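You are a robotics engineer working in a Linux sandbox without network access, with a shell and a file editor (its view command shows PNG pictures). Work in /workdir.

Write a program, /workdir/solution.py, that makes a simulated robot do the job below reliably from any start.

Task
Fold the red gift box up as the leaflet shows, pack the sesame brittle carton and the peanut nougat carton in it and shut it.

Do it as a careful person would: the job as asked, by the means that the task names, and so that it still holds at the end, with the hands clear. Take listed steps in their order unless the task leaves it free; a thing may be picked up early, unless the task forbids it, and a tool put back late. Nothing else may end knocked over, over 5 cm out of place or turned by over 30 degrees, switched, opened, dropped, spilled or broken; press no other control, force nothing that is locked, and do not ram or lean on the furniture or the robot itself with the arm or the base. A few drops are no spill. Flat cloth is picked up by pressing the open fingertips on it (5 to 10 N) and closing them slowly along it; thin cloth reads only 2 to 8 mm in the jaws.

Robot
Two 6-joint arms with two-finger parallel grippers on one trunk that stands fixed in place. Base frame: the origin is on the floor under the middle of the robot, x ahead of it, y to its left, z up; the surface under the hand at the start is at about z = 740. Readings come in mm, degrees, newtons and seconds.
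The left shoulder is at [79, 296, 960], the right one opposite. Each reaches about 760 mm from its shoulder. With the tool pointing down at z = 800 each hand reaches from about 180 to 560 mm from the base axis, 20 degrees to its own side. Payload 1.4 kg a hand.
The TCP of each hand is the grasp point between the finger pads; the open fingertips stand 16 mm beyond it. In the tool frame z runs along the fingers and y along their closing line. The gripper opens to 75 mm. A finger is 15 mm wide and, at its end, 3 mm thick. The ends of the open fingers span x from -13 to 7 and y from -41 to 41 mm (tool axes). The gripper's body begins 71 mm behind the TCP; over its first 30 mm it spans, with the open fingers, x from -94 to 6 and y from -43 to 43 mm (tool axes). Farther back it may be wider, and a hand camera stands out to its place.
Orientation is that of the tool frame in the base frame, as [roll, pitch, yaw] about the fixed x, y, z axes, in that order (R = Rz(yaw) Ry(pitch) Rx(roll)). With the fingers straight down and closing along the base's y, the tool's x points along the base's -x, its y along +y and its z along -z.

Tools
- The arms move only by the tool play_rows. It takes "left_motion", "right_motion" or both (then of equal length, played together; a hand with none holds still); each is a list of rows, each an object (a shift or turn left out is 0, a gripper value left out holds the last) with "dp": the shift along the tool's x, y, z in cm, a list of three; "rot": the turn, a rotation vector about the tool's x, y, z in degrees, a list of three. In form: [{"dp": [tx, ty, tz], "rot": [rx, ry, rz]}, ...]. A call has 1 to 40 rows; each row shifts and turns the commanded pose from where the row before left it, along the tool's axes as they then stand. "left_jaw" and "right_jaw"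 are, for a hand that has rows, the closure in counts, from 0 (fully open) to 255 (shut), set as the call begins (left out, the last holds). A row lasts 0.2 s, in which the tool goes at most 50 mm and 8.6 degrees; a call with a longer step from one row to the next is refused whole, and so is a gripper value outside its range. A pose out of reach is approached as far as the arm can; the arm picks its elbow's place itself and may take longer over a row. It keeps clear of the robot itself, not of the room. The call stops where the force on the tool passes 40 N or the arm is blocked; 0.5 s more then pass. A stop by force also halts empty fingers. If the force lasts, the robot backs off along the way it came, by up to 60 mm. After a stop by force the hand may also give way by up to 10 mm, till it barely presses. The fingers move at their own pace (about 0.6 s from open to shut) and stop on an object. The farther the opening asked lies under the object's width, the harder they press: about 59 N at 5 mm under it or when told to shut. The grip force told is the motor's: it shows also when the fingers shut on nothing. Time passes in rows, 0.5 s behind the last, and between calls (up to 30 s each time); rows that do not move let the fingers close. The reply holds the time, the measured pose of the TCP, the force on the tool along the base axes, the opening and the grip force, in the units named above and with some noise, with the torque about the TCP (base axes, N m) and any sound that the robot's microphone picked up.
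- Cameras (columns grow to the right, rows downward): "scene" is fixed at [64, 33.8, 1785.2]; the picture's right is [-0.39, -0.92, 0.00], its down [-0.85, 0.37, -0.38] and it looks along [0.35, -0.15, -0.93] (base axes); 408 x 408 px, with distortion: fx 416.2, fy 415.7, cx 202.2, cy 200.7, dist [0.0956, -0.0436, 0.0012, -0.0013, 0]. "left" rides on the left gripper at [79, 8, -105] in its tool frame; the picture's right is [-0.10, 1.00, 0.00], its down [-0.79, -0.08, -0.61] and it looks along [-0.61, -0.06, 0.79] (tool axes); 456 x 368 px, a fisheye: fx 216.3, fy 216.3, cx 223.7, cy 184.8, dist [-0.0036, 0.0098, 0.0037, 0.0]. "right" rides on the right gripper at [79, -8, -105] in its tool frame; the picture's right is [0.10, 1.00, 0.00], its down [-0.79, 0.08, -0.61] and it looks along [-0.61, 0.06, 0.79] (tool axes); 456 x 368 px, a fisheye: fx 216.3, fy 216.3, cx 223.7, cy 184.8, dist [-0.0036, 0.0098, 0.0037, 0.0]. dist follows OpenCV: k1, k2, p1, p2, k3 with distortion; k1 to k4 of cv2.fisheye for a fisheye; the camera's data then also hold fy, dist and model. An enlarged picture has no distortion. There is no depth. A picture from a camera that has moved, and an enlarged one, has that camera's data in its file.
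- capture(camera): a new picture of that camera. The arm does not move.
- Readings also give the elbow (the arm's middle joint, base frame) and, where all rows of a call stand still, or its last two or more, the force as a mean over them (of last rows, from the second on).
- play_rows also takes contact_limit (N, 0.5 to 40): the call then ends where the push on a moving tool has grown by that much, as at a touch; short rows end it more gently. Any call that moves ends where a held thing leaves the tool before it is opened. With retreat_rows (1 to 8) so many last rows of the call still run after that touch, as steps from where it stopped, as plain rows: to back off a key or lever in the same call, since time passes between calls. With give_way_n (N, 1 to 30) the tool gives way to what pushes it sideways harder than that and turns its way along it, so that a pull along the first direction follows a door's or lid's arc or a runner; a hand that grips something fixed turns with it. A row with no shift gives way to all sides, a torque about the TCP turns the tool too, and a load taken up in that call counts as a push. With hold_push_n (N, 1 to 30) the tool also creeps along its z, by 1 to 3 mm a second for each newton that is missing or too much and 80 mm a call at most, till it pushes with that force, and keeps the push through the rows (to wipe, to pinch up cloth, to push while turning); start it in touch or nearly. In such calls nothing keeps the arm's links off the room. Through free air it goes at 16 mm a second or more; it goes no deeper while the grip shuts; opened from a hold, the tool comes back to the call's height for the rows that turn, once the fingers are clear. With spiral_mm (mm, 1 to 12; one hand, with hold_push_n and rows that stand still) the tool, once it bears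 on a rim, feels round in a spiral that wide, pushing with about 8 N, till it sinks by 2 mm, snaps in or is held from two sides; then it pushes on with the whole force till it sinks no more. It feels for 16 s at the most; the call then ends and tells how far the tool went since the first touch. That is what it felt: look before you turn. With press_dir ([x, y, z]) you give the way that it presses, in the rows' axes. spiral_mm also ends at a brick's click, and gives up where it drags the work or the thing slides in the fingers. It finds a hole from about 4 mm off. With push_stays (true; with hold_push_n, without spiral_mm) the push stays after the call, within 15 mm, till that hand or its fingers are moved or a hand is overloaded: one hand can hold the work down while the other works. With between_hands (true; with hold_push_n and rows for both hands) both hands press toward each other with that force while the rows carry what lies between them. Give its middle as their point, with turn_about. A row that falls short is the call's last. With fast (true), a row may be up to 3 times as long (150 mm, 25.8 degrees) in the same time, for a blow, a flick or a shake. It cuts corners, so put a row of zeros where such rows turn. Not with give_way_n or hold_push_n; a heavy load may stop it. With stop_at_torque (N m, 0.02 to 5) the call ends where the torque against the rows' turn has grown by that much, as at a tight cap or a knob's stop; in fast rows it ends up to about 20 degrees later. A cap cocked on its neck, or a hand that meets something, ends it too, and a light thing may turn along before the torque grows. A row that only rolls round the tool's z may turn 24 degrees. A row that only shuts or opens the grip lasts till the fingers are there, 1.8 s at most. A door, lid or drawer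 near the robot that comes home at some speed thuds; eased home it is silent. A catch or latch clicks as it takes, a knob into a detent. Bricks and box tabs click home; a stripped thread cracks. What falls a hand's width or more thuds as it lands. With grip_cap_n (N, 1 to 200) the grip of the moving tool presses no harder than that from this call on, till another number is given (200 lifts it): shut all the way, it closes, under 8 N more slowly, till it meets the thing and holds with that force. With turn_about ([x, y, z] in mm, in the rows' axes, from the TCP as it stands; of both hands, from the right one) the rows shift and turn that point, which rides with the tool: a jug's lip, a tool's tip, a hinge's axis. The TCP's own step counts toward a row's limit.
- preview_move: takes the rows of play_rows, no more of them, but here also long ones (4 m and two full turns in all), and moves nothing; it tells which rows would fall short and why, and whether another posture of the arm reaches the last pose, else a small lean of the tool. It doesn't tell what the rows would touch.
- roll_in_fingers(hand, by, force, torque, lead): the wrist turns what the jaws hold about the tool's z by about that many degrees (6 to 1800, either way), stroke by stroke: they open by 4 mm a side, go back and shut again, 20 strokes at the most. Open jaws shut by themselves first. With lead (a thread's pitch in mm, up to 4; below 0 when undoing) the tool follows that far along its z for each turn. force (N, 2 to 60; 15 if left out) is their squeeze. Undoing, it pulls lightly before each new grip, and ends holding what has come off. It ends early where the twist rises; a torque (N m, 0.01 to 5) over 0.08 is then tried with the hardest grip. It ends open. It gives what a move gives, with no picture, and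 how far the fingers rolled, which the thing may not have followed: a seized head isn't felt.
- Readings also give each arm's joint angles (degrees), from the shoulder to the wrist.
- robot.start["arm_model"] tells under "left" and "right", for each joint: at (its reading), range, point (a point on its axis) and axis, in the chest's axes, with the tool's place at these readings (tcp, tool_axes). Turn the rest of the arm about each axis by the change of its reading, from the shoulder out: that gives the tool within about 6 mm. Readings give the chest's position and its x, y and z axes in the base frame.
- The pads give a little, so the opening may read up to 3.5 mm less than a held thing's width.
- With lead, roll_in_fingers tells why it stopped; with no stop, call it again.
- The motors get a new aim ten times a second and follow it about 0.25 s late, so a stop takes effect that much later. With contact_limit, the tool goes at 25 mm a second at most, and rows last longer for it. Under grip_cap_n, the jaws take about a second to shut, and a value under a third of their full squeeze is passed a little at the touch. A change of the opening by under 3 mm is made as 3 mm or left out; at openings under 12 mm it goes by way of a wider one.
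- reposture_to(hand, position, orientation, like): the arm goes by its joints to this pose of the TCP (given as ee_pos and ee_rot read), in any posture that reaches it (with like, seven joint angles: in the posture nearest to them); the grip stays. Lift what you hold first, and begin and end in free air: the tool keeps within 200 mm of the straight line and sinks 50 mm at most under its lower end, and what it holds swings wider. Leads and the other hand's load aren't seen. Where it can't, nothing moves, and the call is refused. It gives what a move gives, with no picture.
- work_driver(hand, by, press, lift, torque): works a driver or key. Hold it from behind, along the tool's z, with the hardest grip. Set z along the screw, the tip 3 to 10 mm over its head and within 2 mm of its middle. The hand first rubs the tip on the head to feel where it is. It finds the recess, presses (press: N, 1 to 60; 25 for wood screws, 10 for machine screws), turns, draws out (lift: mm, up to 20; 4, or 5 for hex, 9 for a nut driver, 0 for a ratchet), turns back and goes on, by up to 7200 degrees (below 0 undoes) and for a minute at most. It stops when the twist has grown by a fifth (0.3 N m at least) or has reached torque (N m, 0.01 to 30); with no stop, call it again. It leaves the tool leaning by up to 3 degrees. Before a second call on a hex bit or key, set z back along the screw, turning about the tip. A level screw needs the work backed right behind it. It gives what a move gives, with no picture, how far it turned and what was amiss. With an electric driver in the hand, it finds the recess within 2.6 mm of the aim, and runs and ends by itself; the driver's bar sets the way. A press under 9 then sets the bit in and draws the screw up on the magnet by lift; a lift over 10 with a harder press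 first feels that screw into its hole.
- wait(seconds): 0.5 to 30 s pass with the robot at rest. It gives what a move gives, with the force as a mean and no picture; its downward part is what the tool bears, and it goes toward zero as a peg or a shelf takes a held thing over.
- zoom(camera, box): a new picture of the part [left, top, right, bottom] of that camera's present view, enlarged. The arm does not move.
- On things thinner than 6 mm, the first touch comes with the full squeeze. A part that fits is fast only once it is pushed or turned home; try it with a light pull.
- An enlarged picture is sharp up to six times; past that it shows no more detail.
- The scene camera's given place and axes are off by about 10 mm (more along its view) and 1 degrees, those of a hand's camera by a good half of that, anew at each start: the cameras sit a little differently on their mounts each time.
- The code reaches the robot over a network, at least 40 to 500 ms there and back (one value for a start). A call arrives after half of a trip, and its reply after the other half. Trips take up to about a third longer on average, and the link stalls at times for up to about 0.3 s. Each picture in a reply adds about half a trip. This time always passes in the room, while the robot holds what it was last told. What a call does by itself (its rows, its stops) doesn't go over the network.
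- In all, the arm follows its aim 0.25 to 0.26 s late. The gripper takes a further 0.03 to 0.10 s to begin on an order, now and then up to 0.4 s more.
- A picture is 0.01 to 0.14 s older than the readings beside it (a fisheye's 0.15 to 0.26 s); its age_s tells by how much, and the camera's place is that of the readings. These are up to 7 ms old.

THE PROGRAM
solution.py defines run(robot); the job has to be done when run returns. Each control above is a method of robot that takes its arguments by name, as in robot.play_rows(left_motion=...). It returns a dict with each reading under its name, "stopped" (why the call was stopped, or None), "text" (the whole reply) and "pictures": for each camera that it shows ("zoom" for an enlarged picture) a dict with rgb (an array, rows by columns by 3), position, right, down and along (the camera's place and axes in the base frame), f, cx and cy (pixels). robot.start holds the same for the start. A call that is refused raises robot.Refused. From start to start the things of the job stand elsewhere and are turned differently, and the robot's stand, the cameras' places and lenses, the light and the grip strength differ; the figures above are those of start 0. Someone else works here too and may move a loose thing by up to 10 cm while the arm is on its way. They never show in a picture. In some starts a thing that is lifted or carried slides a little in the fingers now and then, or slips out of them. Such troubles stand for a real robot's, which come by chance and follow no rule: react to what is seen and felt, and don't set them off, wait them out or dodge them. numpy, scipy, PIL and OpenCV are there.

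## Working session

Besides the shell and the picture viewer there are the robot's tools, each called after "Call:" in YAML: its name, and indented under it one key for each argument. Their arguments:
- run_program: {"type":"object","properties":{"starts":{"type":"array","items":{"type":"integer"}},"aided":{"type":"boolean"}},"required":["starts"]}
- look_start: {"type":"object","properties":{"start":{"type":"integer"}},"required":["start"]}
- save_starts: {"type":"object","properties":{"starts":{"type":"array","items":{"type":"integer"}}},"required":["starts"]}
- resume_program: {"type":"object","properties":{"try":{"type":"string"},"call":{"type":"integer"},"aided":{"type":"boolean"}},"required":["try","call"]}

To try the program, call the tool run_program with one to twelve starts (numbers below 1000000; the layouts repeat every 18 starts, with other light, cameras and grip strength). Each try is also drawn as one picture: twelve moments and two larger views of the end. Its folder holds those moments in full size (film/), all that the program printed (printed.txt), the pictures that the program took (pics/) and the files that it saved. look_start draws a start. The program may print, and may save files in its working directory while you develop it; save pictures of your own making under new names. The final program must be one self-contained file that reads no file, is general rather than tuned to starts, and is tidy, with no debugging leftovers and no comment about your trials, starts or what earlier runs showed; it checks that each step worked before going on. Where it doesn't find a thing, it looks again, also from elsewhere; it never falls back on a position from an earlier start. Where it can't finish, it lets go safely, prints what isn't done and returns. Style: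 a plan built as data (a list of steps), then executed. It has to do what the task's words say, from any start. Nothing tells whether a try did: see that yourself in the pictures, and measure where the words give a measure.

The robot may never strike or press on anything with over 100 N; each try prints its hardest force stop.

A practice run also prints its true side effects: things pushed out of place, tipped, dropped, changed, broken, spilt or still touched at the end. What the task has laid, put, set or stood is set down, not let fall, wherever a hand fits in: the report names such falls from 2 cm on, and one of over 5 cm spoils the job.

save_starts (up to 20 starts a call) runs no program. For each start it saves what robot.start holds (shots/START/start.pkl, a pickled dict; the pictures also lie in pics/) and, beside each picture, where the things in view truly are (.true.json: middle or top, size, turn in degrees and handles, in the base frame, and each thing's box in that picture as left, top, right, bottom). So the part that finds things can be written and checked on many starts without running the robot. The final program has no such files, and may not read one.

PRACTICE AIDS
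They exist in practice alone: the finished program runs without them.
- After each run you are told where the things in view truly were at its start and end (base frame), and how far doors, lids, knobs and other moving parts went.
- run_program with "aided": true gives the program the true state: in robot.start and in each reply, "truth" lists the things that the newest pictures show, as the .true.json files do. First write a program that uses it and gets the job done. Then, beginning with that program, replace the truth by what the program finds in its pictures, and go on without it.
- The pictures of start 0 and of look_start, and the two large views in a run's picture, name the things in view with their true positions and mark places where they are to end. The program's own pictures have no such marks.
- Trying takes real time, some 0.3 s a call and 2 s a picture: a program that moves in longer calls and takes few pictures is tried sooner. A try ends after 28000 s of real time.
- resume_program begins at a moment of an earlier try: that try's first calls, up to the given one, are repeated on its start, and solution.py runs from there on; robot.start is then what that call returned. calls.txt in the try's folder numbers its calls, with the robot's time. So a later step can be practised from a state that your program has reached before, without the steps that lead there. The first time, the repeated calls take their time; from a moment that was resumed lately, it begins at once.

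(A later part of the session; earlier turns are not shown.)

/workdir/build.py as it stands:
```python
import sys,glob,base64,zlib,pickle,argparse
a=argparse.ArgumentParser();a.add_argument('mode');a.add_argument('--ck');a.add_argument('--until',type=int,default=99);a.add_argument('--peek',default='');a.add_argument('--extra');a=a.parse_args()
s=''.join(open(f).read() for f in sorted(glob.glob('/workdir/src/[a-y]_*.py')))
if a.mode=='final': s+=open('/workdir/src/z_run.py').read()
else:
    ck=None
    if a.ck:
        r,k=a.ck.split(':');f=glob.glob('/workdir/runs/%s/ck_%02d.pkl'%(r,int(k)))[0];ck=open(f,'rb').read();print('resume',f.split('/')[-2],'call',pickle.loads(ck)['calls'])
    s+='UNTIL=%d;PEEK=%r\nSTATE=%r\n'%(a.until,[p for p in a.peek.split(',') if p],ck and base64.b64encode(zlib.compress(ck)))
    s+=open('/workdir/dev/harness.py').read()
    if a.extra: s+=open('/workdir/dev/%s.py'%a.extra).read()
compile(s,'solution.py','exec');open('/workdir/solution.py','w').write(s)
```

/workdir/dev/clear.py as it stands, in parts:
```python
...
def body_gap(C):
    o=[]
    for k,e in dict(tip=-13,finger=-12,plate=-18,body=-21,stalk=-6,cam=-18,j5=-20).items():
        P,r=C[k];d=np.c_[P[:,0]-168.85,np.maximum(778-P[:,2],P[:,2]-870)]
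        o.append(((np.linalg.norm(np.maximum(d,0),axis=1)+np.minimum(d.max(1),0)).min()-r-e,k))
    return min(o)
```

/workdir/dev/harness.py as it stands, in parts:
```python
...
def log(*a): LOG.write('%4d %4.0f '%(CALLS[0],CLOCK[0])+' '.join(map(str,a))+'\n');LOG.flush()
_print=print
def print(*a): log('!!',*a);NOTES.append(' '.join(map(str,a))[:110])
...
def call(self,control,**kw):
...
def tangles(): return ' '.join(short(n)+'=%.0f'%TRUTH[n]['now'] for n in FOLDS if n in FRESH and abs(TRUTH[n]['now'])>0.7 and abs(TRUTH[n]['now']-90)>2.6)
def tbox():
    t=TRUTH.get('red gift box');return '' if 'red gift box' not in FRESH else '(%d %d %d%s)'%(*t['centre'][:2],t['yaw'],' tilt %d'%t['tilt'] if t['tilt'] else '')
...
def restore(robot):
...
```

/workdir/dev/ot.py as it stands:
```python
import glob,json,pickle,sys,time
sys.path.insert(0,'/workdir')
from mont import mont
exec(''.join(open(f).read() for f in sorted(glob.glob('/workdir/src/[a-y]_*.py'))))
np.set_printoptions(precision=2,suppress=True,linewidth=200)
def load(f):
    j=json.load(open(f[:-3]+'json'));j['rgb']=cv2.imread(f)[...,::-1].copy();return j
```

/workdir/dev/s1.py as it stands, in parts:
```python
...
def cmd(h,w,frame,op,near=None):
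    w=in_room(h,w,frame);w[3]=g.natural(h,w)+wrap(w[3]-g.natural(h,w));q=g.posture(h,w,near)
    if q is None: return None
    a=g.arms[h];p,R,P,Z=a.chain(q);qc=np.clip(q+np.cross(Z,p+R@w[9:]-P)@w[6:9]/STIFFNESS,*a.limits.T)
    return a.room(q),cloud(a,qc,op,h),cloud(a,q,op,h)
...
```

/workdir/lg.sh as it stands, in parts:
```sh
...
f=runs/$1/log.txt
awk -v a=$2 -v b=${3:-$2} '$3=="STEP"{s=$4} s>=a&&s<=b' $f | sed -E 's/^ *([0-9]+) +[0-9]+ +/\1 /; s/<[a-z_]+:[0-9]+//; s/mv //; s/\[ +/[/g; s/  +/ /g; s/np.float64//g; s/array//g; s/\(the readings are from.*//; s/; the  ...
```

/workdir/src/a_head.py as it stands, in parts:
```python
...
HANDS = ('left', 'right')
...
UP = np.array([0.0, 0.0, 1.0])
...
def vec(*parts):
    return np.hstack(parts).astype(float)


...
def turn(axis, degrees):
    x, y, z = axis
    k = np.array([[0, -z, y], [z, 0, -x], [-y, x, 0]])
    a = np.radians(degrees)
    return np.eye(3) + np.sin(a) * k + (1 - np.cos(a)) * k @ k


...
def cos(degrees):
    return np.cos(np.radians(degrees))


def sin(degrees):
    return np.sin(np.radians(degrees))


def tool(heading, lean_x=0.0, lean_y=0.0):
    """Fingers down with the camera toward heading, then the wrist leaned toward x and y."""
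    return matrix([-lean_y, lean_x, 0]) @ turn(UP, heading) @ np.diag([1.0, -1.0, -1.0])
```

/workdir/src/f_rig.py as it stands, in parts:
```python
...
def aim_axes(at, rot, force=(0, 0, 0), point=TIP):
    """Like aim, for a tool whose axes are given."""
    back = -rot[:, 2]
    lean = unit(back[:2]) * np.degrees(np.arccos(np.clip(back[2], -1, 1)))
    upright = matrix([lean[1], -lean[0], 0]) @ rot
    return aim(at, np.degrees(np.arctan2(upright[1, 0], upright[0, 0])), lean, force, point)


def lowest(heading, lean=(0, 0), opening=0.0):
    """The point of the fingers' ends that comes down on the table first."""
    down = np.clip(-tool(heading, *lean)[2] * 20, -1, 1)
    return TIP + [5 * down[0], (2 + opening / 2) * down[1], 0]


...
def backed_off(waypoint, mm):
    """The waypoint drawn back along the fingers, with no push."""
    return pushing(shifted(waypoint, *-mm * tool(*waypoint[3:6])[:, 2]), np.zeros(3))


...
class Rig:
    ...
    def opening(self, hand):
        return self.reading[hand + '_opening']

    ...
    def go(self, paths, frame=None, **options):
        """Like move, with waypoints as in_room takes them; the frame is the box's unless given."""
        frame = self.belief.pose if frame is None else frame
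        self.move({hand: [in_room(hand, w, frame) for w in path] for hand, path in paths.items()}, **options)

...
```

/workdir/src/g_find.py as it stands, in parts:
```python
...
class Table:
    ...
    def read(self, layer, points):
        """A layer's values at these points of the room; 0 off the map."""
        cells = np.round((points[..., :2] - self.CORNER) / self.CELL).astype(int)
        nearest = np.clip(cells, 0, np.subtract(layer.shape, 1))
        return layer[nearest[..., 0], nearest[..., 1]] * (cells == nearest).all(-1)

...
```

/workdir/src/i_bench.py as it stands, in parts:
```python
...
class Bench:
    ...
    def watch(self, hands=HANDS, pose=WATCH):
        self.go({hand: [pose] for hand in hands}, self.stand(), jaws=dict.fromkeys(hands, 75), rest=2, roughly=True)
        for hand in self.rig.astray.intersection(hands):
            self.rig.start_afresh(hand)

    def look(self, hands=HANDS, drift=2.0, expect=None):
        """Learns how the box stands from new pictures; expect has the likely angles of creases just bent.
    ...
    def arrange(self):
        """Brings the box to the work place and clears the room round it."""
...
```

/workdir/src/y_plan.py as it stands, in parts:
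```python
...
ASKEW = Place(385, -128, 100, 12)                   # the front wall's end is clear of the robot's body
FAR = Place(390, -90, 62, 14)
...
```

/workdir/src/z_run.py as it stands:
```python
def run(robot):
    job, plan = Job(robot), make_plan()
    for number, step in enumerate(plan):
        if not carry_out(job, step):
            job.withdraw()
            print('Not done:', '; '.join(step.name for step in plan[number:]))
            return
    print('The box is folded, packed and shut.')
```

```bash
cd /workdir; sed -n 20,75p runs/061_start1/log.txt | sed -E 's/  +/ /g' | grep -v "withdraw\|watch\|look" | cut -c1-150; grep -c . runs/061_start1/calls.txt; sed -n 8,12p runs/061_start1/calls.txt | cut -c1-400
```

```text
 140 264 mv l[-37 -95 48] d[-1 0 -2] F[ 0 -1 0] o24.1 
 142 267 mv l[ -37 -106 12] d[-1 -2 -3] F[-1 3 1] o24.1 
 143 270 mv l[-37 -99 2] d[-5 5 2] F[ 0 -12 10] o25.1 
 144 272 mv l[-37 -99 14] d[-3 -9 -1] F[1 0 1] o24.1 stopped in row 5 (left hand): the arm was blocked (hand on something outside); the commanded pose
 144 272 RES (18, 7, 10, 4) a move fell short (stopped in row 5 (left hand): the arm was blocked (hand on something outside); the commanded pose is no
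 155 291 mv pin:1436 r[-19 125 11] d[ 3 -1 -2] F[ 3 -2 1] o74.5 
 156 294 mv pin:1437 r[-24 125 4] d[ 4 -4 -3] F[ 2 0 19] o74.5 
 157 297 mv l[-42 -95 46] d[-1 -3 -1] F[-1 -2 1] o23.8 
 159 300 mv l[ -42 -106 10] d[-1 -2 -2] F[-1 0 1] o23.8 
 160 303 mv l[-42 -99 1] d[-4 5 3] F[ -1 -13 5] o24.8 
 161 305 mv l[-42 -99 12] d[-3 -7 -1] F[ 1 -1 0] o23.8 stopped in row 5 (left hand): the arm was blocked (hand on something outside); the commanded po
 161 305 RES (0, 7, 10, 4) a move fell short (stopped in row 5 (left hand): the arm was blocked (hand on something outside); the commanded pose is now
 172 324 mv pin:1436 r[-19 125 11] d[ 2 -1 0] F[ 3 -1 2] o74.5 
 173 328 mv pin:1437 r[-24 125 4] d[ 6 -4 -2] F[ 4 0 21] o74.5 
 174 331 mv l[-37 -95 47] d[-1 -2 -1] F[-1 -2 0] o24.3 
 176 333 mv l[ -37 -106 11] d[ 0 -1 -1] F[-1 -1 2] o24.3 
 177 336 mv l[-37 -99 1] d[ 2 86 25] F[ 0 -2 0] o24.3 
 178 338 mv l[-37 -99 13] d[ 4 100 36] F[ 0 2 -3] o24.3 
 178 338 RES 18 0 10 4 touch [-23.5 20.8] lift [-9.5 43.1] SLIP
 179 341 mv l[ -37 -108 42] d[-3 -2 -1] F[ 0 0 -1] o24.3 
 180 342 mv l[-42 -95 45] d[-1 -3 -1] F[-1 -2 0] o24.3 
 182 344 mv l[ -42 -106 9] d[-1 -1 -2] F[2 3 0] o24.3 
 183 348 mv l[-42 -99 -1] d[13 67 18] F[1 0 1] o24.3 
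 184 350 mv l[-42 -99 11] d[14 90 30] F[ 1 0 -2] o24.3 
 184 350 RES 0 0 10 4 touch [-43.2 14.6] lift [-19.7 37.4] SLIP
 185 352 mv l[ -42 -108 40] d[-4 0 1] F[ 1 1 -2] o24.3 
 186 354 mv l[-37 -95 45] d[ 0 0 -2] F[ 0 -3 0] o24.3 
 188 356 mv l[ -37 -106 9] d[ 0 -1 -1] F[0 0 0] o24.3 
 189 359 mv l[-37 -99 0] d[ 7 91 15] F[ 0 -1 -1] o24.3 
 190 361 mv l[-37 -99 11] d[ 6 97 25] F[-1 -1 -1] o24.3 
 190 361 RES 18 -7 10 4 touch [-18.9 10.5] lift [-12.8 31.5] SLIP
 191 364 mv l[ -37 -108 40] d[ 0 -1 -1] F[ 0 2 -2] o24.3 
 192 368 mv unpin:1440 r[ 21 125 70] d[-1 1 -3] F[-3 2 -2] o74.5 
 196 375 mv pin:1436 r[-19 125 11] d[ 3 -1 -2] F[ 3 -1 1] o74.5 
 197 379 mv pin:1437 r[-24 125 4] d[ 6 -4 -3] F[ 2 3 20] o74.5 
286
8 7.7 s zoom
9 8.1 s zoom
10 8.6 s zoom
11 12.0 s play_rows
12 15.2 s play_rows
```

```bash
cd /workdir; cat dev/dry2.sh; cat dev/s2.py | head -50; cat dev/clear.py; cat dev/dry.py
```

```text
python3 dev/dry.py $1 "${@:2}" | sed -E 's/(; )?[lr] (tip|finger)\/[a-z ]+=-?[0-9]+@[a-z_]+:[0-9]+//g' | grep -v '| $'
exec(open('/workdir/dev/s1.py').read().split("if __name__")[0])
def pr(x,leanx,op,angle,force,outw=0):
    out=vec(0,-1,0);lean=vec(leanx,0)+7*out[:2];point=lowest(0,lean);point[1]=op/2*np.sign(tool(0)[:,1]@out)
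    a=max(0,angle-8);return aim(vec(x,-111.8,0)+(58.3*(cos(angle)-1)+outw)*out+58.3*sin(angle)*UP,0,lean,(2-force*sin(a))*UP*(force>0)-force*cos(a)*out,point)
for x,lx,op,px,pl in[(30,18,30,5,28),(40,26,30,5,34),(45,30,30,5,36),(45,30,40,5,36),(45,34,30,0,38),(50,34,30,5,38)]:
    o=[]
    for pose in[(317,0,-120),(310,0,-125),(350,0,-90),(385,0,-90),(425,0,-90)]:
        b.mean[b.BOX]=pose;P=cmd('right',pushing(pinning((px,60),0,pl),(0,-3,-15)),b.pose,75);room=P[0];body=body_gap(P[1])[0];hg=99
        tab=min(b.to_box(P[2]['cam'][0])[0,2]-20,99)
        for a,f,ow in[(0,0,6),(0,10,0),(20,10,0),(40,10,0),(56,10,0)]:
            r=cmd('left',pr(x,lx,op,a,f,ow),b.pose,op)
            if r is None: room=-9;continue
            room=min(room,r[0]);body=min(body,body_gap(r[1])[0]);hg=min(hg,hand_gap(r[1],P[1])[0]);tab=min(tab,b.to_box(r[2]['cam'][0])[0,2]-20)
        o.append('r%.0f b%.0f h%.0f t%.0f'%(room,body,hg,tab))
    print(x,lx,op,px,pl,' | '.join(o))
from scipy.spatial import cKDTree
def _seg(a,b,gap=7):
    a,b=vec(a),vec(b);return np.linspace(a,b,max(2,int(np.linalg.norm(b-a)/gap)+1))
_PROF=[(6.5,-62),(6.5,16),(-4,16),(-14,2),(-30,-18),(-48,-34),(-65,-43),(-90,-50),(-94,-62)]
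_FP=np.vstack([_seg(a,b,5) for a,b in zip(_PROF[:-1],_PROF[1:])]+[_seg((-20,-10),(-20,-60)),_seg((-50,-40),(-50,-60))])
_FT=np.interp(-_FP[:,1],[-16,0,15,35,55,70],[3,5.5,8,15,23,24])
_PLATE=np.vstack([_seg((x,-43,z),(x,43,z),10) for x in(-94,-60,-25,7) for z in(-62,-95)]+[_seg((-94,y,z),(7,y,z),10) for y in(-43,43) for z in(-62,-95)])
def cloud(arm,q,opening,hand):
    p,R,P,Z=arm.true_chain(q);parts={}
    f=np.vstack([np.c_[_FP[:,0],s*(opening/2+t),_FP[:,1]] for s in(-1,1) for t in(0*_FT,_FT)])
    parts['tip']=(f[f[:,2]>-10]@R.T+p,0);parts['finger']=(f[f[:,2]<=-10]@R.T+p,0);parts['plate']=(_PLATE@R.T+p,0)
    parts['body']=(_seg((-44,0,-110),(-44,0,-190),12)@R.T+p,29);parts['stalk']=(_seg((-10,0,-123),(70,0,-121),8)@R.T+p,5)
    parts['cam']=(vec(85,8 if hand=='left' else -8,-121)[None]@R.T+p,20)
    c=p+R@vec(-44,0,-166);d=unit(P[4]-c);up=unit(P[3]-c+d*25)
    parts['j5']=(np.array([c+d*50+up*5,c+d*64+up*5]),38);parts['j4']=(P[3][None],42);parts['fore']=(_seg(P[3]+unit(P[2]-P[3])*40,P[2],20),42)
    return parts
def hand_gap(A,B):
    best=(1e9,)
    for n,(P,r) in A.items():
        for m,(Q,s) in B.items():
            d=np.sqrt(((P[:,None]-Q[None])**2).sum(-1).min())-r-s
            if d<best[0]: best=(d,n,m)
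    return best
def box_gaps(parts,b,shape=None,lim=12):
    shape=shape or b.shape;out={}
    for n,(P,r) in parts.items():
        X=b.to_box(P)
        if n!='tip' and X[:,2].min()-r<lim: out[n,'table']=X[:,2].min()-r
        for name,O,R,t in zip(NAMES,OUTLINES,shape.rot,shape.shift):
            if abs(R[2,2]-1)<1e-3 and abs(t[2])<1: continue
            x=(X-t)@R;E=np.roll(O,-1,0)-O;N=unit(np.c_[E[:,1],-E[:,0]])
            side=np.maximum(0,(x[:,:2]@N.T-(O*N).sum(1)).max(1));d=np.hypot(side,x[:,2]-.8).min()-r-.8
            if d<lim: out[n,name]=d
    return out

def body_gap(C):
    o=[]
    for k,e in dict(tip=-13,finger=-12,plate=-18,body=-21,stalk=-6,cam=-18,j5=-20).items():
        P,r=C[k];d=np.c_[P[:,0]-168.85,np.maximum(778-P[:,2],P[:,2]-870)]
        o.append(((np.linalg.norm(np.maximum(d,0),axis=1)+np.minimum(d.max(1),0)).min()-r-e,k))
    return min(o)
exec(open('/workdir/dev/ot.py').read());exec(open('/workdir/dev/clear.py').read())
class Fake:
    start=pickle.load(open('/workdir/shots/14/start.pkl','rb'))
    class Refused(Exception): pass
LOG=[];OP={h:75 for h in HANDS};TH=[1.5]
def call(self,control,**k):
    for h in HANDS:
        if h+'_jaw' in k: OP[h]=max(TH[0],75*(1-k[h+'_jaw']/255))
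        self.reading[h+'_opening']=OP[h];self.reading[h+'_grip_force']=50
    self.reading['text']='click';self.reading['stopped']=None;return self.reading
Rig.call=call
_j=Rig.joints
Rig.joints=lambda s,h:s.planned[h] if h in s.planned else _j(s,h)
_row=Rig.row;CMD={h:{} for h in HANDS};ROWS={h:[] for h in HANDS}
def row(s,h,w,ro):
    r=_row(s,h,w,ro);ROWS[h].append(s.planned[h].copy());a=s.arms[h];q=s.planned[h];p,R,P,Z=a.chain(q);CMD[h][tuple(q)]=np.clip(q+np.cross(Z,p+R@w[9:]-P)@w[6:9]/STIFFNESS,*a.limits.T)
    if np.linalg.norm(r['dp'])>5 or np.linalg.norm(r['rot'])>8.6: print('   LONG ROW',h,np.round(w[:6]),np.linalg.norm(r['dp']),np.linalg.norm(r['rot']))
    return r
Rig.row=row
_move=Rig.move
def move(s,paths,**k):
    for h in HANDS: ROWS[h]=[]
    _move(s,paths,**k);n=max(map(len,ROWS.values()));f=sys._getframe(1)
    while f.f_code.co_name in('go','both','carry','jaws','<dictcomp>','attempt'): f=f.f_back
    for i in range(n): LOG.append(('%s:%d'%(f.f_code.co_name,f.f_lineno),{h:(ROWS[h][i] if ROWS[h] else s.planned[h],OP[h]) for h in HANDS},list(paths)))
Rig.move=move
def look(s,hands=HANDS,drift=2,expect=None):
    for f,a in(expect or {}).items(): s.belief.assume(f,a,1)
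    s.moved=0;return [None]
Job.look=look;Rig.shot=lambda *a:None;Rig.learn_fingers=lambda *a:2;Belief.put_in_room=lambda *a:None
def dry(x,y,yaw,only=None,lim=6):
    job=Job(Fake);b=job.belief;g=job.rig;print('=== box',x,y,yaw)
    for h in HANDS: g.arms[h].error[:]=0
    b.mean[b.BOX]=x-40*(yaw==0),y,yaw or -94;job.watch();C={CARTONS[0]:vec(x+150,y+175,0),CARTONS[1]:vec(x+120,y+240,0)}
    job.cartons={n:(p,CARTON) for n,p in C.items()};globals()['seek_carton']=lambda s,n,t:(C[n],CARTON)
    def fc(n,shots=()): job.cartons[n]=(vec(x,y,0),CARTON)
    job.find_carton=fc
    PLAN=make_plan()
    for st in PLAN[1:]:
        if only and not any(o in n.name for o in only for n in PLAN[PLAN.index(st):]): break
        LOG.clear();S0=b.shape;TH[0]=38 if 'pack' in st.name else 1.5
        try:
            if yaw==0:
                goal=vec(min(st.place.x,x+26*(st.place.yaw<-100)) if b.angle('back')<9 else st.place.x,y,st.place.yaw);goal[0]=max(goal[0],x-100+st.place.inset) if x>390 else goal[0]
                if np.abs(goal-b.pose).max()>1: job.drag(goal);b.mean[b.BOX]=goal;job.watch()
            ex=st.action(job);job.watch();job.look(expect=ex)
        except Setback as e: print(st.name,'SETBACK',e);job.watch();continue
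        if only and not any(o in st.name for o in only): continue
        S1=b.shape;W={}
        def put(k,v,tag):
            if v<W.get(k,(lim,))[0]: W[k]=(v,tag)
        for tag,Q,moving in LOG[::2]:
            Cl={h:cloud(g.arms[h],*Q[h],h) for h in HANDS};Cm={h:cloud(g.arms[h],CMD[h].get(tuple(Q[h][0]),Q[h][0]),Q[h][1],h) for h in HANDS}
            d=min(hand_gap(Cl['left'],Cl['right']),hand_gap(Cm['left'],Cm['right']));put('hands',d[0]-12,tag+'(%s-%s)'%d[1:])
            for h in moving: d=body_gap(Cm[h]);put(h[0]+' BODY',d[0]-20,tag+'(%s)'%d[1])
            for h in moving:
                q=Q[h][0];L=g.arms[h].limits;r=np.minimum(q-L[:,0],L[:,1]-q);put(h[0]+' J%d'%(1+r.argmin()),r.min(),tag)
                A,B=box_gaps(Cl[h],b,S0,lim),box_gaps(Cl[h],b,S1,lim)
                for k in A:
                    if k in B: put(h[0]+' %s/%s'%k,max(A[k],B[k]),tag)
        print(st.name,len(LOG),'|','; '.join('%s=%.0f@%s'%(k,*v) for k,v in W.items()),flush=True)
if __name__=='__main__':
    for a in sys.argv[1].split('/'): dry(*map(float,a.split(',')),only=sys.argv[2:])
```

```bash
cd /workdir; cat dev/s1.py | head -20; cat > dev/s3.py <<'E'
exec(open('/workdir/dev/s1.py').read().split("if __name__")[0])
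def span(edge,out,heading,lx,angle,op,down):
    out=vec(out,0);lean=lx*vec(cos(heading),sin(heading));rot=turn(np.cross(out,UP),angle-1.5)@tool(heading,*lean)
    point=lowest(heading,lean);point[1]=-(op/2+2)*np.sign(tool(heading)[:,1]@out)
    return aim_axes(vec(edge,1.6)-(op+2)*out,rot,(0,0,-down),point)
def test(hand,edge,out,heading,lx,op,poses,top):
    o=[]
    for pose in poses:
        b.mean[b.BOX]=pose;room=body=tab=99
        for a,f in[(0,0),(0,20),(top/2,20),(top,20)]:
            r=cmd(hand,span(edge,out,heading,lx,a,op,f),b.pose,op)
            if r is None: room=-9;continue
            room=min(room,r[0]);body=min(body,body_gap(r[1])[0])
        o.append('r%3.0f b%3.0f'%(room,body))
    return ' | '.join(o)
if __name__=='__main__':
  for top in(35,55):
    for hand in HANDS:
        for x,lx in[(0,0),(0,15),(40,15),(40,30),(0,30)]:
            print('front',top,hand,x,lx,test(hand,(x,-111.8),(0,-1),0,lx,64,[(320,0,-90),(350,0,-90),(390,0,-90),(320,0,-128),(385,0,-128)],top))
  for top in(30,50):
    for hd,lx in[(-90,0),(-90,15),(-90,30),(90,0),(90,15)]:
        print('wing',top,hd,lx,test('right',(119.7,172),(1,0),hd,lx,56,[(320,0,-90),(350,0,-90),(390,0,-90),(320,0,-128),(385,0,-128)],top))
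E
python3 dev/s3.py
```

```text
exec(open('/workdir/dev/dry.py').read().split('def dry')[0])
job=Job(Fake);g=job.rig;b=job.belief
for h in HANDS: g.arms[h].error[:]=0
def cmd(h,w,frame,op,near=None):
    w=in_room(h,w,frame);w[3]=g.natural(h,w)+wrap(w[3]-g.natural(h,w));q=g.posture(h,w,near)
    if q is None: return None
    a=g.arms[h];p,R,P,Z=a.chain(q);qc=np.clip(q+np.cross(Z,p+R@w[9:]-P)@w[6:9]/STIFFNESS,*a.limits.T)
    return a.room(q),cloud(a,qc,op,h),cloud(a,q,op,h)
if __name__=='__main__':
  for wing in(20,30,42):
    for bearing in(25,35,48,60):
        o=[]
        for cx in(295,385,415):
            b.mean[b.BOX]=cx,0,-90;room=body=gap=99
            for back in(85,109,132,143):
                lid=np.interp(back,[70,146],[87,103])-back;S=folded(back=back,lid=lid,wing=wing)
                f=lambda k:pinching(folded(back=k,lid=np.interp(k,[70,146],[87,103])-k,wing=wing),'right wing',(98,166),bearing,(0,0,0),vec(0,0,8))
                r=cmd('right',pushing(f(back),6*unit((f(back+1)-f(back-1))[:3])),b.pose,2)
                if r is None: room=-9;continue
                room=min(room,r[0]);body=min(body,body_gap(r[1])[0])Traceback (most recent call last):
  File "/workdir/dev/s3.py", line 20, in <module>
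    print('front',top,hand,x,lx,test(hand,(x,-111.8),(0,-1),0,lx,64,[(320,0,-90),(350,0,-90),(390,0,-90),(320,0,-128),(385,0,-128)],top))
                                ~~~~^^^^^^^^^^^^^^^^^^^^^^^^^^^^^^^^^^^^^^^^^^^^^^^^^^^^^^^^^^^^^^^^^^^^^^^^^^^^^^^^^^^^^^^^^^^^^^^^^^^^
  File "/workdir/dev/s3.py", line 11, in test
    r=cmd(hand,span(edge,out,heading,lx,a,op,f),b.pose,op)
  File "<string>", line 7, in cmd
  File "<string>", line 368, in chain
ValueError: setting an array element with a sequence. The requested array has an inhomogeneous shape after 1 dimensions. The detected shape was (2,) + inhomogeneous part.
```

```bash
cd /workdir; sed -i 's/;q=g.posture(h,w,near)$/;q,ok=g.posture(h,w,near)/; s/    if q is None: return None/    if not ok: return None/' dev/s1.py; python3 dev/s3.py
```

```text
front 35 left 0 0 r 13 b  5 | r  7 b 32 | r  0 b 69 | r  6 b-11 | r  0 b 25
front 35 left 0 15 r 31 b -3 | r 25 b 21 | r 15 b 56 | r  8 b-22 | r  0 b 38
front 35 left 40 15 r 33 b -7 | r 27 b 19 | r 18 b 55 | r  8 b  0 | r  0 b 60
front 35 left 40 30 r 33 b-14 | r 38 b  5 | r 33 b 41 | r  7 b 22 | r  0 b 84
front 35 left 0 30 r 40 b -9 | r 43 b  8 | r 34 b 42 | r 10 b -3 | r  0 b 60
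front 35 right 0 0 r 13 b  5 | r  7 b 32 | r  0 b 69 | r 38 b 30 | r 22 b 92
front 35 right 0 15 r 31 b -3 | r 25 b 21 | r 15 b 56 | r 53 b  1 | r 52 b 60
front 35 right 40 15 r 33 b -7 | r 27 b 19 | r 18 b 55 | r 52 b-22 | r 51 b 37
front 35 right 40 30 r 33 b-14 | r 38 b  5 | r 33 b 41 | r 39 b-40 | r 50 b  4
front 35 right 0 30 r 40 b -9 | r 43 b  8 | r 34 b 42 | r 50 b-29 | r 51 b 27
front 55 left 0 0 r  0 b  5 | r -9 b 32 | r -9 b 69 | r -9 b-11 | r -9 b 25
front 55 left 0 15 r  0 b -3 | r  0 b 21 | r  0 b 56 | r -9 b-22 | r -9 b 38
front 55 left 40 15 r  2 b -7 | r  0 b 19 | r  0 b 55 | r -9 b  0 | r -9 b 60
front 55 left 40 30 r 17 b-14 | r  9 b  5 | r  0 b 41 | r -9 b 22 | r -9 b 84
front 55 left 0 30 r 18 b -9 | r  9 b  8 | r  0 b 42 | r -9 b -3 | r -9 b 60
front 55 right 0 0 r  0 b  5 | r -9 b 32 | r -9 b 69 | r 24 b 30 | r  0 b 92
front 55 right 0 15 r  0 b -3 | r  0 b 21 | r  0 b 56 | r 32 b  1 | r 32 b 60
front 55 right 40 15 r  2 b -7 | r  0 b 19 | r  0 b 55 | r 32 b-22 | r 32 b 37
front 55 right 40 30 r 17 b-14 | r  9 b  5 | r  0 b 41 | r 32 b-40 | r 30 b  4
front 55 right 0 30 r 18 b -9 | r  9 b  8 | r  0 b 42 | r 33 b-29 | r 31 b 27
wing 30 -90 0 r -9 b 99 | r -9 b 99 | r -9 b 99 | r  7 b 99 | r  0 b 99
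wing 30 -90 15 r  9 b 99 | r -9 b 99 | r -9 b 99 | r 17 b 93 | r  1 b 99
wing 30 -90 30 r 47 b 99 | r 43 b 99 | r 32 b 99 | r 27 b 55 | r 18 b 99
wing 30 90 0 r -9 b 99 | r -9 b 99 | r -9 b 99 | r  1 b 84 | r  0 b 99
wing 30 90 15 r -9 b 99 | r -9 b 99 | r -9 b 99 | r  0 b 99 | r  0 b 99
wing 50 -90 0 r -9 b 99 | r -9 b 99 | r -9 b 99 | r -9 b 99 | r -9 b 99
wing 50 -90 15 r -9 b 99 | r -9 b 99 | r -9 b 99 | r  0 b 93 | r -9 b 99
wing 50 -90 30 r 10 b 99 | r 10 b 99 | r -9 b 99 | r  0 b 55 | r  0 b 99
wing 50 90 0 r -9 b 99 | r -9 b 99 | r -9 b 99 | r  0 b 84 | r -9 b 99
wing 50 90 15 r -9 b 99 | r -9 b 99 | r -9 b 99 | r -9 b 99 | r -9 b 99
```

```bash
cd /workdir; cat > dev/k2.py <<'E'

def spanlift(job,h,edge,out,heading,lx,radius,G,D,steps,ly=2.,speed=40,peek=True):
    rig=job.rig;out=vec(out,0);lean=lx*vec(cos(heading),sin(heading));op=radius+4
    def at(angle,z=0.,down=0.,share=.5,opening=op,shift=0.):
        rot=turn(np.cross(out,UP),angle-ly)@tool(heading,*lean);point=lowest(heading,lean)
        side=-np.sign(tool(heading)[:,1]@out);point[1]=side*(opening/2+2)*(2*share-1)
        return aim_axes(vec(edge,1.6*share+z)-((opening+4)*share-2-shift)*out,rot,(0,0,-down),point)
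    wide=min(75,op+10)
    job.go({h:[at(0,45,0,.5,wide,5)]},jaws={h:wide},rest=1,grip_cap_n=200);job.look([h],drift=4)
    job.go({h:[at(0,8,0,.5,wide,5)]},speed=60)
    job.go({h:[at(0,0,0,.5,wide,5),at(0,0,D,.6,wide,5)]},speed=22)
    job.go({h:[at(0,0,D,.7)]},jaws={h:0},grip_cap_n=G,rest=7)
    o=[rig.opening(h)];op=rig.opening(h)
    if op>radius-12:
        for a in steps:
            job.go({h:[at(a,0,D,1,op)]},speed=speed);o.append(rig.opening(h))
            if peek: rig.call('capture',camera='scene');log('   ',a,rig.opening(h),rig.reading[h+'_grip_force'],tangles(),tbox())
            if rig.opening(h)<op-8: break
    else: a=0
    job.go({h:[at(a,0,3,1,op)]},speed=speed)
    job.go({h:[at(a,0,0,1,op)]},jaws={h:75},rest=3,grip_cap_n=200)
    job.go({h:[backed_off(at(a,5,0,1,op),40),at(0,90)]})
    job.watch();rig.call('capture',camera='scene');log('RES',h,lx,G,D,ly,np.round(o,1),tangles(),tbox());NOTES.append('%s %s'%(np.round(o),tangles()))
def run(robot):
    job,_=restore(robot);rig=job.rig;job.place=ASKEW
    try:
        for G,D,steps in((8,20,(6,12)),(5,14,(6,12)),(12,24,(6,12)),(8,20,(8,16,24,32,40,50))):
            job.look(drift=8);spanlift(job,'right',(0,-111.8),(0,-1),0,10,58.3,G,D,steps)
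        job.look(drift=8,expect={'front':20});job.place=FAR;job.arrange()
        spanlift(job,'right',(119.7,174),(1,0),-90,30,49.7,8,20,(8,16,24,32,40))
        job.look(drift=8,expect={'right wing':12})
        spanlift(job,'left',(119.7,174),(1,0),-90,30,49.7,8,20,(40,),peek=False)
    except Exception: log(traceback.format_exc());NOTES.append(traceback.format_exc()[-300:])
    _print(' | '.join(NOTES)[:900])
E
sed -i 's/(0,-111.8),(0,-1),0,10/(24,-111.8),(0,-1),0,10/' dev/k2.py; python3 build.py dev --ck 060_start1:2 --extra k2
```

```text
resume 060_start1 call 117
```

Call:
resume_program:
  try: "060_start1"
  call: 117
  aided: true

```text
start 1: the program ran to its end; ended at 226 s after 5 calls; force stops 0; side effects: none; picture: runs/062_start1/film.png
truly, at the start (base frame, mm): red gift box middle [292.0, -57.0, 741.0], turned -81.0 degrees; sesame brittle carton middle [280.0, 253.0, 749.0], turned -171.0 degrees; red gift box inside top [296.0, -56.0, 742.0], turned -81.0 degrees; peanut nougat carton middle [453.0, 182.0, 749.0], turned -118.0 degrees; green round plug middle [392.0, 368.0, 746.0], turned -90.0 degrees; red gift box front wall middle [211.0, -70.0, 741.0], turned to 0.0 degrees (shut 90.0, open 0.0); red gift box left inner wall middle [265.0, 110.0, 741.0], turned to 0.0 degrees (shut 90.0, open 0.0); red gift box left back ear middle [356.0, 54.0, 741.0], turned to 0.0 degrees (shut 90.0, open 0.0); red gift box left lid wing middle [440.0, 60.0, 741.0], turned to 0.0 degrees (shut 90.0, open 0.0); red gift box right outer wall middle [309.0, -163.0, 741.0], turned to -0.0 degrees (shut 90.0, open 0.0); red gift box right front ear middle [228.0, -168.0, 741.0], turned to -0.0 degrees (shut 90.0, open 0.0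); red gift box back wall middle [373.0, -44.0, 741.0], turned to -0.0 degrees (shut 90.0, open 0.0); green flat plug middle [391.0, 412.0, 745.0], turned -90.0 degrees; red gift box left wall top middle [270.0, 80.0, 741.0], turned to 0.0 degrees (shut 90.0, open 0.0); red gift box left outer wall middle [275.0, 49.0, 741.0], turned to -0.0 degrees (shut 90.0, open 0.0); red gift box left front ear middle [196.0, 28.0, 741.0], turned to -0.0 degrees (shut 90.0, open 0.0)
truly, at the end (base frame, mm): red gift box middle [347.0, -14.0, 741.0], turned -125.0 degrees; sesame brittle carton middle [280.0, 253.0, 749.0], turned -171.0 degrees; red gift box inside top [350.0, -16.0, 742.0], turned -125.0 degrees; peanut nougat carton middle [410.0, 272.0, 749.0], turned -150.0 degrees; red gift box front wall middle [280.0, 33.0, 741.0], turned to 0.0 degrees (shut 90.0, open 0.0); red gift box right front ear middle [224.0, -48.0, 741.0], turned to 0.1 degrees (shut 90.0, open 0.0); red gift box right outer wall middle [285.0, -102.0, 741.0], turned to 0.0 degrees (shut 90.0, open 0.0); red gift box right wall top middle [267.0, -127.0, 741.0], turned to 0.2 degrees (shut 90.0, open 0.0); red gift box left front ear middle [339.0, 114.0, 741.0], turned to 0.0 degrees (shut 90.0, open 0.0); red gift box right inner wall middle [249.0, -152.0, 741.0], turned to 0.1 degrees (shut 90.0, open 0.0); red gift box back wall middle [415.0, -62.0, 741.0], turned to -0.0 degrees (shut 90.0, open 0.0); red gift box left outer wall middle [409.0, 74.0, 741.0], turned to 0.0 degrees (shut 90.0, open 0.0); red gift box right back ear middle [356.0, -142.0, 741.0], turned to 0.1 degrees (shut 90.0, open 0.0); red gift box left wall top middle [428.0, 99.0, 741.0], turned to 0.5 degrees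 (shut 90.0, open 0.0); red gift box left inner wall middle [445.0, 124.0, 741.0], turned to 0.0 degrees (shut 90.0, open 0.0); red gift box left back ear middle [471.0, 20.0, 741.0], turned to 0.1 degrees (shut 90.0, open 0.0)
truly, parts that move: red gift box front wall turns from 90 (shut) to 0 (open) degrees: 0 at the start, 0 to 0 on the way, 0 at the end; red gift box left inner wall turns from 90 (shut) to 0 (open) degrees: 0 at the start, 0 to 0 on the way, 0 at the end; red gift box left back ear turns from 90 (shut) to 0 (open) degrees: 0 at the start, 0 to 0.1 on the way, 0.1 at the end; red gift box left lid wing turns from 90 (shut) to 0 (open) degrees: 0 at the start, 0 to 0 on the way, 0 at the end; red gift box right outer wall turns from 90 (shut) to 0 (open) degrees: -0 at the start, -0 to -0 on the way, 0 at the end; red gift box right front ear turns from 90 (shut) to 0 (open) degrees: -0 at the start, -0 to 0.1 on the way, 0.1 at the end; red gift box back wall turns from 90 (shut) to 0 (open) degrees: -0 at the start, -0 to -0 on the way, -0 at the end; red gift box left wall top turns from 90 (shut) to 0 (open) degrees: 0 at the start, 0 to 0.5 on the way, 0.5 at the end
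.items()}, **options)
    ~~~~~~~~~^^^^^^^^^^^^^^^^^^^^^^^^^^^^^^^^^^^^^^^^^^^^^^^^^^^^^^^^^^^^^^^^^^^^^^^^^^^^^^^^^^^^^^^^^^^^
  File "solution.py", line 720, in move
    raise Setback(f'a move fell short ({reply["stopped"] or "out of reach"})')
<run_path>.Setback: a move fell short (out of reach)
```

```bash
cd /workdir; sed -E 's/  +/ /g' runs/062_start1/log.txt | cut -c1-420 | head -12
```

```text
 119 0 look lr 0.99 [332.4 -11.4 235.1] (347 -14 -125) 
 120 223 mv r[ 19 -81 47] d[15 12 8] F[3 0 1] o74.5 ['right hand out of reach, approached as far as the arm can: row 9 (row 9: the arm would meet the other arm; short by 22.0 mm and 3.0 degrees)']
 122 225 Traceback (most recent call last):
 File "solution.py", line 1903, in run
 job.look(drift=8);spanlift(job,'right',(24,-111.8),(0,-1),0,10,58.3,G,D,steps)
 ~~~~~~~~^^^^^^^^^^^^^^^^^^^^^^^^^^^^^^^^^^^^^^^^^^^^^^^^^^^^
 File "solution.py", line 1884, in spanlift
 job.go({h:[at(0,45,0,.5,wide,5)]},jaws={h:wide},rest=1,grip_cap_n=200);job.look([h],drift=4)
 ~~~~~~^^^^^^^^^^^^^^^^^^^^^^^^^^^^^^^^^^^^^^^^^^^^^^^^^^^^^^^^^^^^^^^^
 File "solution.py", line 725, in go
 self.move({hand: [in_room(hand, w, frame) for w in path] for hand, path in paths.items()}, **options)
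 ~~~~~~~~~^^^^^^^^^^^^^^^^^^^^^^^^^^^^^^^^^^^^^^^^^^^^^^^^^^^^^^^^^^^^^^^^^^^^^^^^^^^^^^^^^^^^^^^^^^^^
```

```bash
cd /workdir; sed -i 's/^    wide=min(75,op+10)/    wide=min(75,op+10);job.go({other(h):[ASIDE]},job.stand())/' dev/k2.py; python3 build.py dev --ck 060_start1:2 --extra k2
```

```text
resume 060_start1 call 117
```

Call:
resume_program:
  try: "060_start1"
  call: 117
  aided: true

```text
start 1: the program ran to its end; ended at 376 s after 96 calls; force stops 0; side effects: none; picture: runs/063_start1/film.png
truly, at the start (base frame, mm): red gift box middle [292.0, -57.0, 741.0], turned -81.0 degrees; sesame brittle carton middle [280.0, 253.0, 749.0], turned -171.0 degrees; red gift box inside top [296.0, -56.0, 742.0], turned -81.0 degrees; peanut nougat carton middle [453.0, 182.0, 749.0], turned -118.0 degrees; green round plug middle [392.0, 368.0, 746.0], turned -90.0 degrees; red gift box front wall middle [211.0, -70.0, 741.0], turned to 0.0 degrees (shut 90.0, open 0.0); red gift box left inner wall middle [265.0, 110.0, 741.0], turned to 0.0 degrees (shut 90.0, open 0.0); red gift box left back ear middle [356.0, 54.0, 741.0], turned to 0.0 degrees (shut 90.0, open 0.0); red gift box left lid wing middle [440.0, 60.0, 741.0], turned to 0.0 degrees (shut 90.0, open 0.0); red gift box right outer wall middle [309.0, -163.0, 741.0], turned to -0.0 degrees (shut 90.0, open 0.0); red gift box right front ear middle [228.0, -168.0, 741.0], turned to -0.0 degrees (shut 90.0, open 0.0); red gift box back wall middle [373.0, -44.0, 741.0], turned to -0.0 degrees (shut 90.0, open 0.0); green flat plug middle [391.0, 412.0, 745.0], turned -90.0 degrees; red gift box left wall top middle [270.0, 80.0, 741.0], turned to 0.0 degrees (shut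 90.0, open 0.0); red gift box left outer wall middle [275.0, 49.0, 741.0], turned to -0.0 degrees (shut 90.0, open 0.0); red gift box left front ear middle [196.0, 28.0, 741.0], turned to -0.0 degrees (shut 90.0, open 0.0)
truly, at the end (base frame, mm): red gift box middle [327.0, -12.0, 741.0], turned -94.0 degrees; sesame brittle carton middle [280.0, 253.0, 749.0], turned -171.0 degrees; red gift box inside top [331.0, -12.0, 742.0], turned -94.0 degrees; peanut nougat carton middle [410.0, 272.0, 749.0], turned -150.0 degrees; red gift box left inner wall middle [338.0, 157.0, 741.0], turned to 0.1 degrees (shut 90.0, open 0.0); green lead middle [272.0, 390.0, 742.0]; red gift box left wall top middle [336.0, 127.0, 741.0], turned to 0.4 degrees (shut 90.0, open 0.0); green round plug middle [392.0, 368.0, 746.0], turned -90.0 degrees; red gift box left front ear middle [253.0, 92.0, 744.0], turned to 0.3 degrees (shut 90.0, open 0.0); red gift box left outer wall middle [334.0, 95.0, 741.0], turned to 0.0 degrees (shut 90.0, open 0.0); green flat plug middle [391.0, 412.0, 745.0], turned -90.0 degrees; red gift box left back ear middle [414.0, 82.0, 741.0], turned to 0.3 degrees (shut 90.0, open 0.0); red gift box right inner wall middle [316.0, -181.0, 741.0], turned to 0.0 degrees (shut 90.0, open 0.0); red gift box right wall top middle [318.0, -150.0, 741.0], turned to 0.2 degrees (shut 90.0, open 0.0); purple lead middle [272.0, 500.0, 742.0]; purple round plug middle [392.0, 478.0, 746.0], turned -90.0 degrees
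truly, parts that move: red gift box front wall turns from 90 (shut) to 0 (open) degrees: 0 at the start, 0 to 26.8 on the way, 6.5 at the end; red gift box left inner wall turns from 90 (shut) to 0 (open) degrees: 0 at the start, -0.1 to 0.1 on the way, 0.1 at the end; red gift box left back ear turns from 90 (shut) to 0 (open) degrees: 0 at the start, 0 to 0.3 on the way, 0.3 at the end; red gift box left lid wing turns from 90 (shut) to 0 (open) degrees: 0 at the start, 0 to 0.1 on the way, 0.1 at the end; red gift box right outer wall turns from 90 (shut) to 0 (open) degrees: -0 at the start, -0 to 0.2 on the way, -0 at the end; red gift box right front ear turns from 90 (shut) to 0 (open) degrees: -0 at the start, -0 to 0.4 on the way, 0.4 at the end; red gift box back wall turns from 90 (shut) to 0 (open) degrees: -0 at the start, -0.1 to -0 on the way, -0 at the end; red gift box left wall top turns from 90 (shut) to 0 (open) degrees: 0 at the start, 0 to 0.5 on the way, 0.4 at the end
[66. 63. 63.]  | [64. 64. 63.]  | [64. 64. 64.]  | [65. 62. 62. 61. 31.] front=6 | olution.py", line 1251, in take
    rig.move({hand: [taken]}, speed=40, rest=1)
    ~~~~~~~~^^^^^^^^^^^^^^^^^^^^^^^^^^^^^^^^^^^
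  File "solution.py", line 720, in move
    raise Setback(f'a move fell short ({reply["stopped"] or "out of reach"})')
<run_path>.Setback: a move fell short (out of reach)
```

```bash
cd /workdir; sed -E 's/np.float64//g; s/  +/ /g; s/<run[^ ]*//' runs/063_start1/log.txt | grep -v "watch\|drag\|take\|carry\|set_down\|carton" | cut -c1-150 | head -110
```

```text
 119 0 look lr 0.99 [332.4 -11.4 235.1] (347 -14 -125) 
 120 224 mv l[-220 -147 190] d[-1 -1 -3] F[ 2 -3 -1] o74.8 
 121 227 mv r[ 19 -81 47] d[ 0 1 -3] F[3 1 1] o74.5 
 122 227 look r 0.98 [333.6 -11. 235. ] (347 -14 -125) 
 123 229 mv r[ 19 -81 10] d[ 2 0 -2] F[-1 0 0] o74.5 
 124 232 mv r[ 19 -81 2] d[ 4 -2 -1] F[-1 2 24] o74.2 
 125 235 mv r[ 19 -81 2] d[ 3 -2 -1] F[-1 -1 23] o65.8 
 126 236 mv r[ 19 -79 5] d[ 2 -5 0] F[-3 -2 18] o63.4 
 127 236 6 63.4 8.9 front=7 (344 -12 -126)
 128 238 mv r[ 19 -78 9] d[ 3 -5 -1] F[ 3 -1 19] o63.1 
 129 238 12 63.1 7.8 front=14 (344 -12 -126)
 130 241 mv r[ 19 -78 9] d[ 1 -3 1] F[-1 -1 0] o49.5 
 131 243 mv r[ 19 -78 9] d[ 0 -10 4] F[-1 -2 3] o74.8 
 132 245 mv r[ 19 -81 92] d[-1 -1 -2] F[ 1 1 -1] o75.0 
 134 248 RES right 10 8 20 2.0 [65.8 63.4 63.1] (349 -14 -126)
 136 248 look lr 0.99 [333.8 -11.5 234.7] (349 -14 -126) 
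 137 253 mv l[-219 -149 190] d[ 0 -1 -2] F[ 1 0 -1] o74.8 
 138 256 mv r[ 19 -81 47] d[ 0 1 -2] F[3 0 1] o72.0 
 139 256 look r 0.97 [335.1 -11.4 234.6] (349 -14 -126) 
 140 258 mv r[ 19 -81 10] d[ 2 1 -1] F[-1 0 1] o72.0 
 141 261 mv r[ 19 -81 2] d[ 3 -1 0] F[ 0 1 16] o71.8 
 142 263 mv r[ 19 -81 2] d[ 3 -2 0] F[ 1 0 17] o63.8 
 143 264 mv r[ 19 -80 5] d[ 3 -3 0] F[-2 -1 14] o63.6 
 144 264 6 63.6 4.1 front=6 (346 -13 -126)
 145 266 mv r[ 19 -79 8] d[ 3 -2 -1] F[ 3 -2 14] o63.4 
 146 266 12 63.4 3.0 front=13 (346 -13 -126)
 147 269 mv r[ 19 -79 8] d[ 2 -1 0] F[ 5 -1 2] o44.1 
 148 270 mv r[ 19 -79 8] d[ 0 -8 4] F[ 1 -2 2] o74.8 
 149 272 mv r[ 19 -81 92] d[ 0 1 -1] F[ 1 1 -1] o75.0 
 151 276 RES right 10 5 14 2.0 [63.8 63.6 63.4] (351 -14 -126)
 153 276 look lr 0.99 [335.4 -11.3 234.3] (351 -14 -126) 
 154 281 mv l[-218 -150 190] d[ 1 -2 -4] F[ 1 -2 -1] o74.8 
 155 284 mv r[ 19 -81 47] d[ 1 1 -3] F[4 0 0] o72.0 
 156 284 look r 0.98 [337.1 -10.9 234.2] (351 -14 -126) 
 157 286 mv r[ 19 -81 10] d[ 2 1 -2] F[0 0 2] o72.0 
 158 290 mv r[ 19 -81 2] d[ 6 -1 -2] F[-2 2 26] o71.8 
 159 292 mv r[ 19 -81 2] d[ 6 -2 -2] F[ 0 0 26] o64.5 
 160 293 mv r[ 19 -79 5] d[ 5 -3 -2] F[-2 -2 22] o64.3 
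 161 293 6 64.3 11.1 front=7 (348 -12 -126)
 162 295 mv r[ 19 -79 8] d[ 3 -3 -1] F[ 3 -2 23] o64.0 
 163 295 12 64.0 10.4 front=13 (348 -12 -126)
 164 299 mv r[ 19 -79 8] d[ 2 -3 0] F[ 3 -1 0] o31.9 
 165 301 mv r[ 19 -79 8] d[-1 -5 3] F[ 2 -1 1] o74.8 
 166 302 mv r[ 19 -81 92] d[ 0 1 -3] F[-2 1 -1] o75.0 
 168 306 RES right 10 12 24 2.0 [64.5 64.3 64. ] (360 -17 -126)
 170 306 look lr 0.99 [345.2 -15. 234.5] (360 -17 -126) 
 171 311 mv l[-218 -150 190] d[ 0 -2 -4] F[ 2 -2 -1] o74.8 
 172 314 mv r[ 19 -81 47] d[ 0 1 -1] F[3 0 0] o72.0 
 173 314 look r 0.97 [346.9 -13.7 234.4] (360 -17 -126) 
 174 316 mv r[ 19 -81 10] d[ 0 1 -1] F[1 0 2] o72.0 
 175 320 mv r[ 19 -81 2] d[ 2 -1 0] F[ 0 4 22] o71.7 
 176 322 mv r[ 19 -81 2] d[ 2 -2 0] F[ 0 1 24] o65.2 
 177 324 mv r[ 19 -79 6] d[ 3 -4 -1] F[ 1 -2 16] o61.9 
 178 324 8 61.9 9.2 front=9 (358 -16 -126)
 179 325 mv r[ 19 -78 11] d[ 2 -3 -1] F[ 1 -1 20] o61.6 
 180 325 16 61.6 6.9 front=18 (358 -16 -126)
 181 327 mv r[ 19 -76 15] d[ 2 -2 -2] F[-2 -2 17] o61.0 
 182 327 24 61.0 4.3 front=7 (359 -16 -126)
 183 329 mv r[ 19 -74 20] d[ 2 6 -10] F[ 2 -1 17] o30.6 
 184 329 32 30.6 0.1 front=7 (357 -15 -126)
 185 332 mv r[ 19 -74 20] d[ 5 5 -12] F[1 0 0] o0.0 
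 186 334 mv r[ 19 -74 20] d[ 2 -11 6] F[ 2 -1 2] o74.7 
 187 336 mv r[ 19 -81 92] d[-2 0 -1] F[-2 0 -1] o75.0 
 189 340 RES right 10 8 20 2.0 [65.2 61.9 61.6 61. 30.6] front=6 (363 -20 -127)
 191 340 look lr 0.99 [347.3 -16.6 233.4] (363 -20 -127) front=7/6
 193 340 look arrange:1352 lr 0.99 [347.4 -16.6 233.3] (363 -20 -127) front=7/6
 203 358 look arrange:1357 lr 0.98 [311.6 -9.7 266.6] (327 -12 -94) front=7/6
 213 376 Traceback (most recent call last):
 File "solution.py", line 1904, in run
 job.look(drift=8,expect={'front':20});job.place=FAR;job.arrange()
 ~~~~~~~~~~~^^
 File "solution.py", line 1347, in arrange
 return self.clear(room, room)
 ~~~~~~~~~~^^^^^^^^^^^^
 File "solution.py", line 1310, in clear
 ~~~~~~~~~^^^^^^
 ~~~~~~~~^^^^^^^^^^^^^^^^^^^^^^^^^^^^^^^^^^^
 File "solution.py", line 720, in move
 raise Setback(f'a move fell short ({reply["stopped"] or "out of reach"})')
 a move fell short (out of reach)
```

```bash
cd /workdir; sed -E 's/np.float64//g; s/  +/ /g; s/<run[^ ]*//' runs/063_start1/log.txt | grep "take\|carton" | cut -c1-400 | head; cat dev/fitbody3.py | head -30
```

```text
 204 363 mv take:1232<clear:1310 r[260 -50 190] d[ 0 -1 -2] F[-1 -3 -2] o74.8 
 205 366 mv take:1233<clear:1310 l[-230 -50 150] d[-1 -1 -2] F[ 1 -2 0] o74.8 
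 206 369 mv take:1236<clear:1310 l[-259 -62 108] d[-1 1 1] F[1 1 0] o62.8 
 207 369 carton take:1239<clear:1310 sesame 1 (array([ 265.4, 254.7, -170.4]), (18.0)) ([280.0, 253.0, 749.0], -171.0, 0)
 208 371 mv take:1236<clear:1310 l[-261 -61 48] d[-3 -1 -2] F[0 0 1] o62.8 
 209 371 carton take:1239<clear:1310 sesame 1 (array([ 265.3, 254.6, -170.5]), (18.0)) ([280.0, 253.0, 749.0], -171.0, 0)
 210 372 mv take:1250<clear:1310 l[-261 -61 35] d[-3 0 -1] F[0 0 1] o62.8 
 211 374 mv take:1251<clear:1310 l[-261 -61 7] d[-3 -1 23] F[-1 0 2] o62.8 ["left hand out of reach, approached as far as the arm can: row 1 (row 1: the arm would meet the robot's body; short by 3.0 mm and 0.0 degrees)"]
 hand, lean, size = self.take(name)
 File "solution.py", line 1251, in take
exec(open('/workdir/dev/fitbody2.py').read().split('def sd')[0])
im=np.full((700,1100,3),255,'u1');col={'tip':(0,0,0),'finger':(0,0,0),'plate':(255,0,0),'body':(0,160,0),'stalk':(200,0,200),'cam':(0,0,255),'j5':(0,160,255),'j4':(160,160,0)}
for k in ['j4','j5','body','plate','finger','tip','stalk','cam']:
  for c in C:
    P,r=c[k]
    for p in P:
        cv2.circle(im,(int(p[0]*2),int((1080-p[2])*2)),max(1,int(r*2)),col[k],1)
        if 860<p[2]<935: cv2.circle(im,(int(600+p[0]*1.5),int((200-p[1])*1.5)),max(1,int(r*1.5)),col[k],1)
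for x in(100,150,200): cv2.line(im,(2*x,0),(2*x,700),(128,128,128));cv2.line(im,(int(600+1.5*x),0),(int(600+1.5*x),700),(128,128,128))
for z in(800,850,900,950): cv2.line(im,(0,(1080-z)*2),(600,(1080-z)*2),(128,128,128));cv2.putText(im,str(z),(0,(1080-z)*2),0,.5,(0,0,0))
cv2.imwrite('/workdir/pics/m0.png',im)
```

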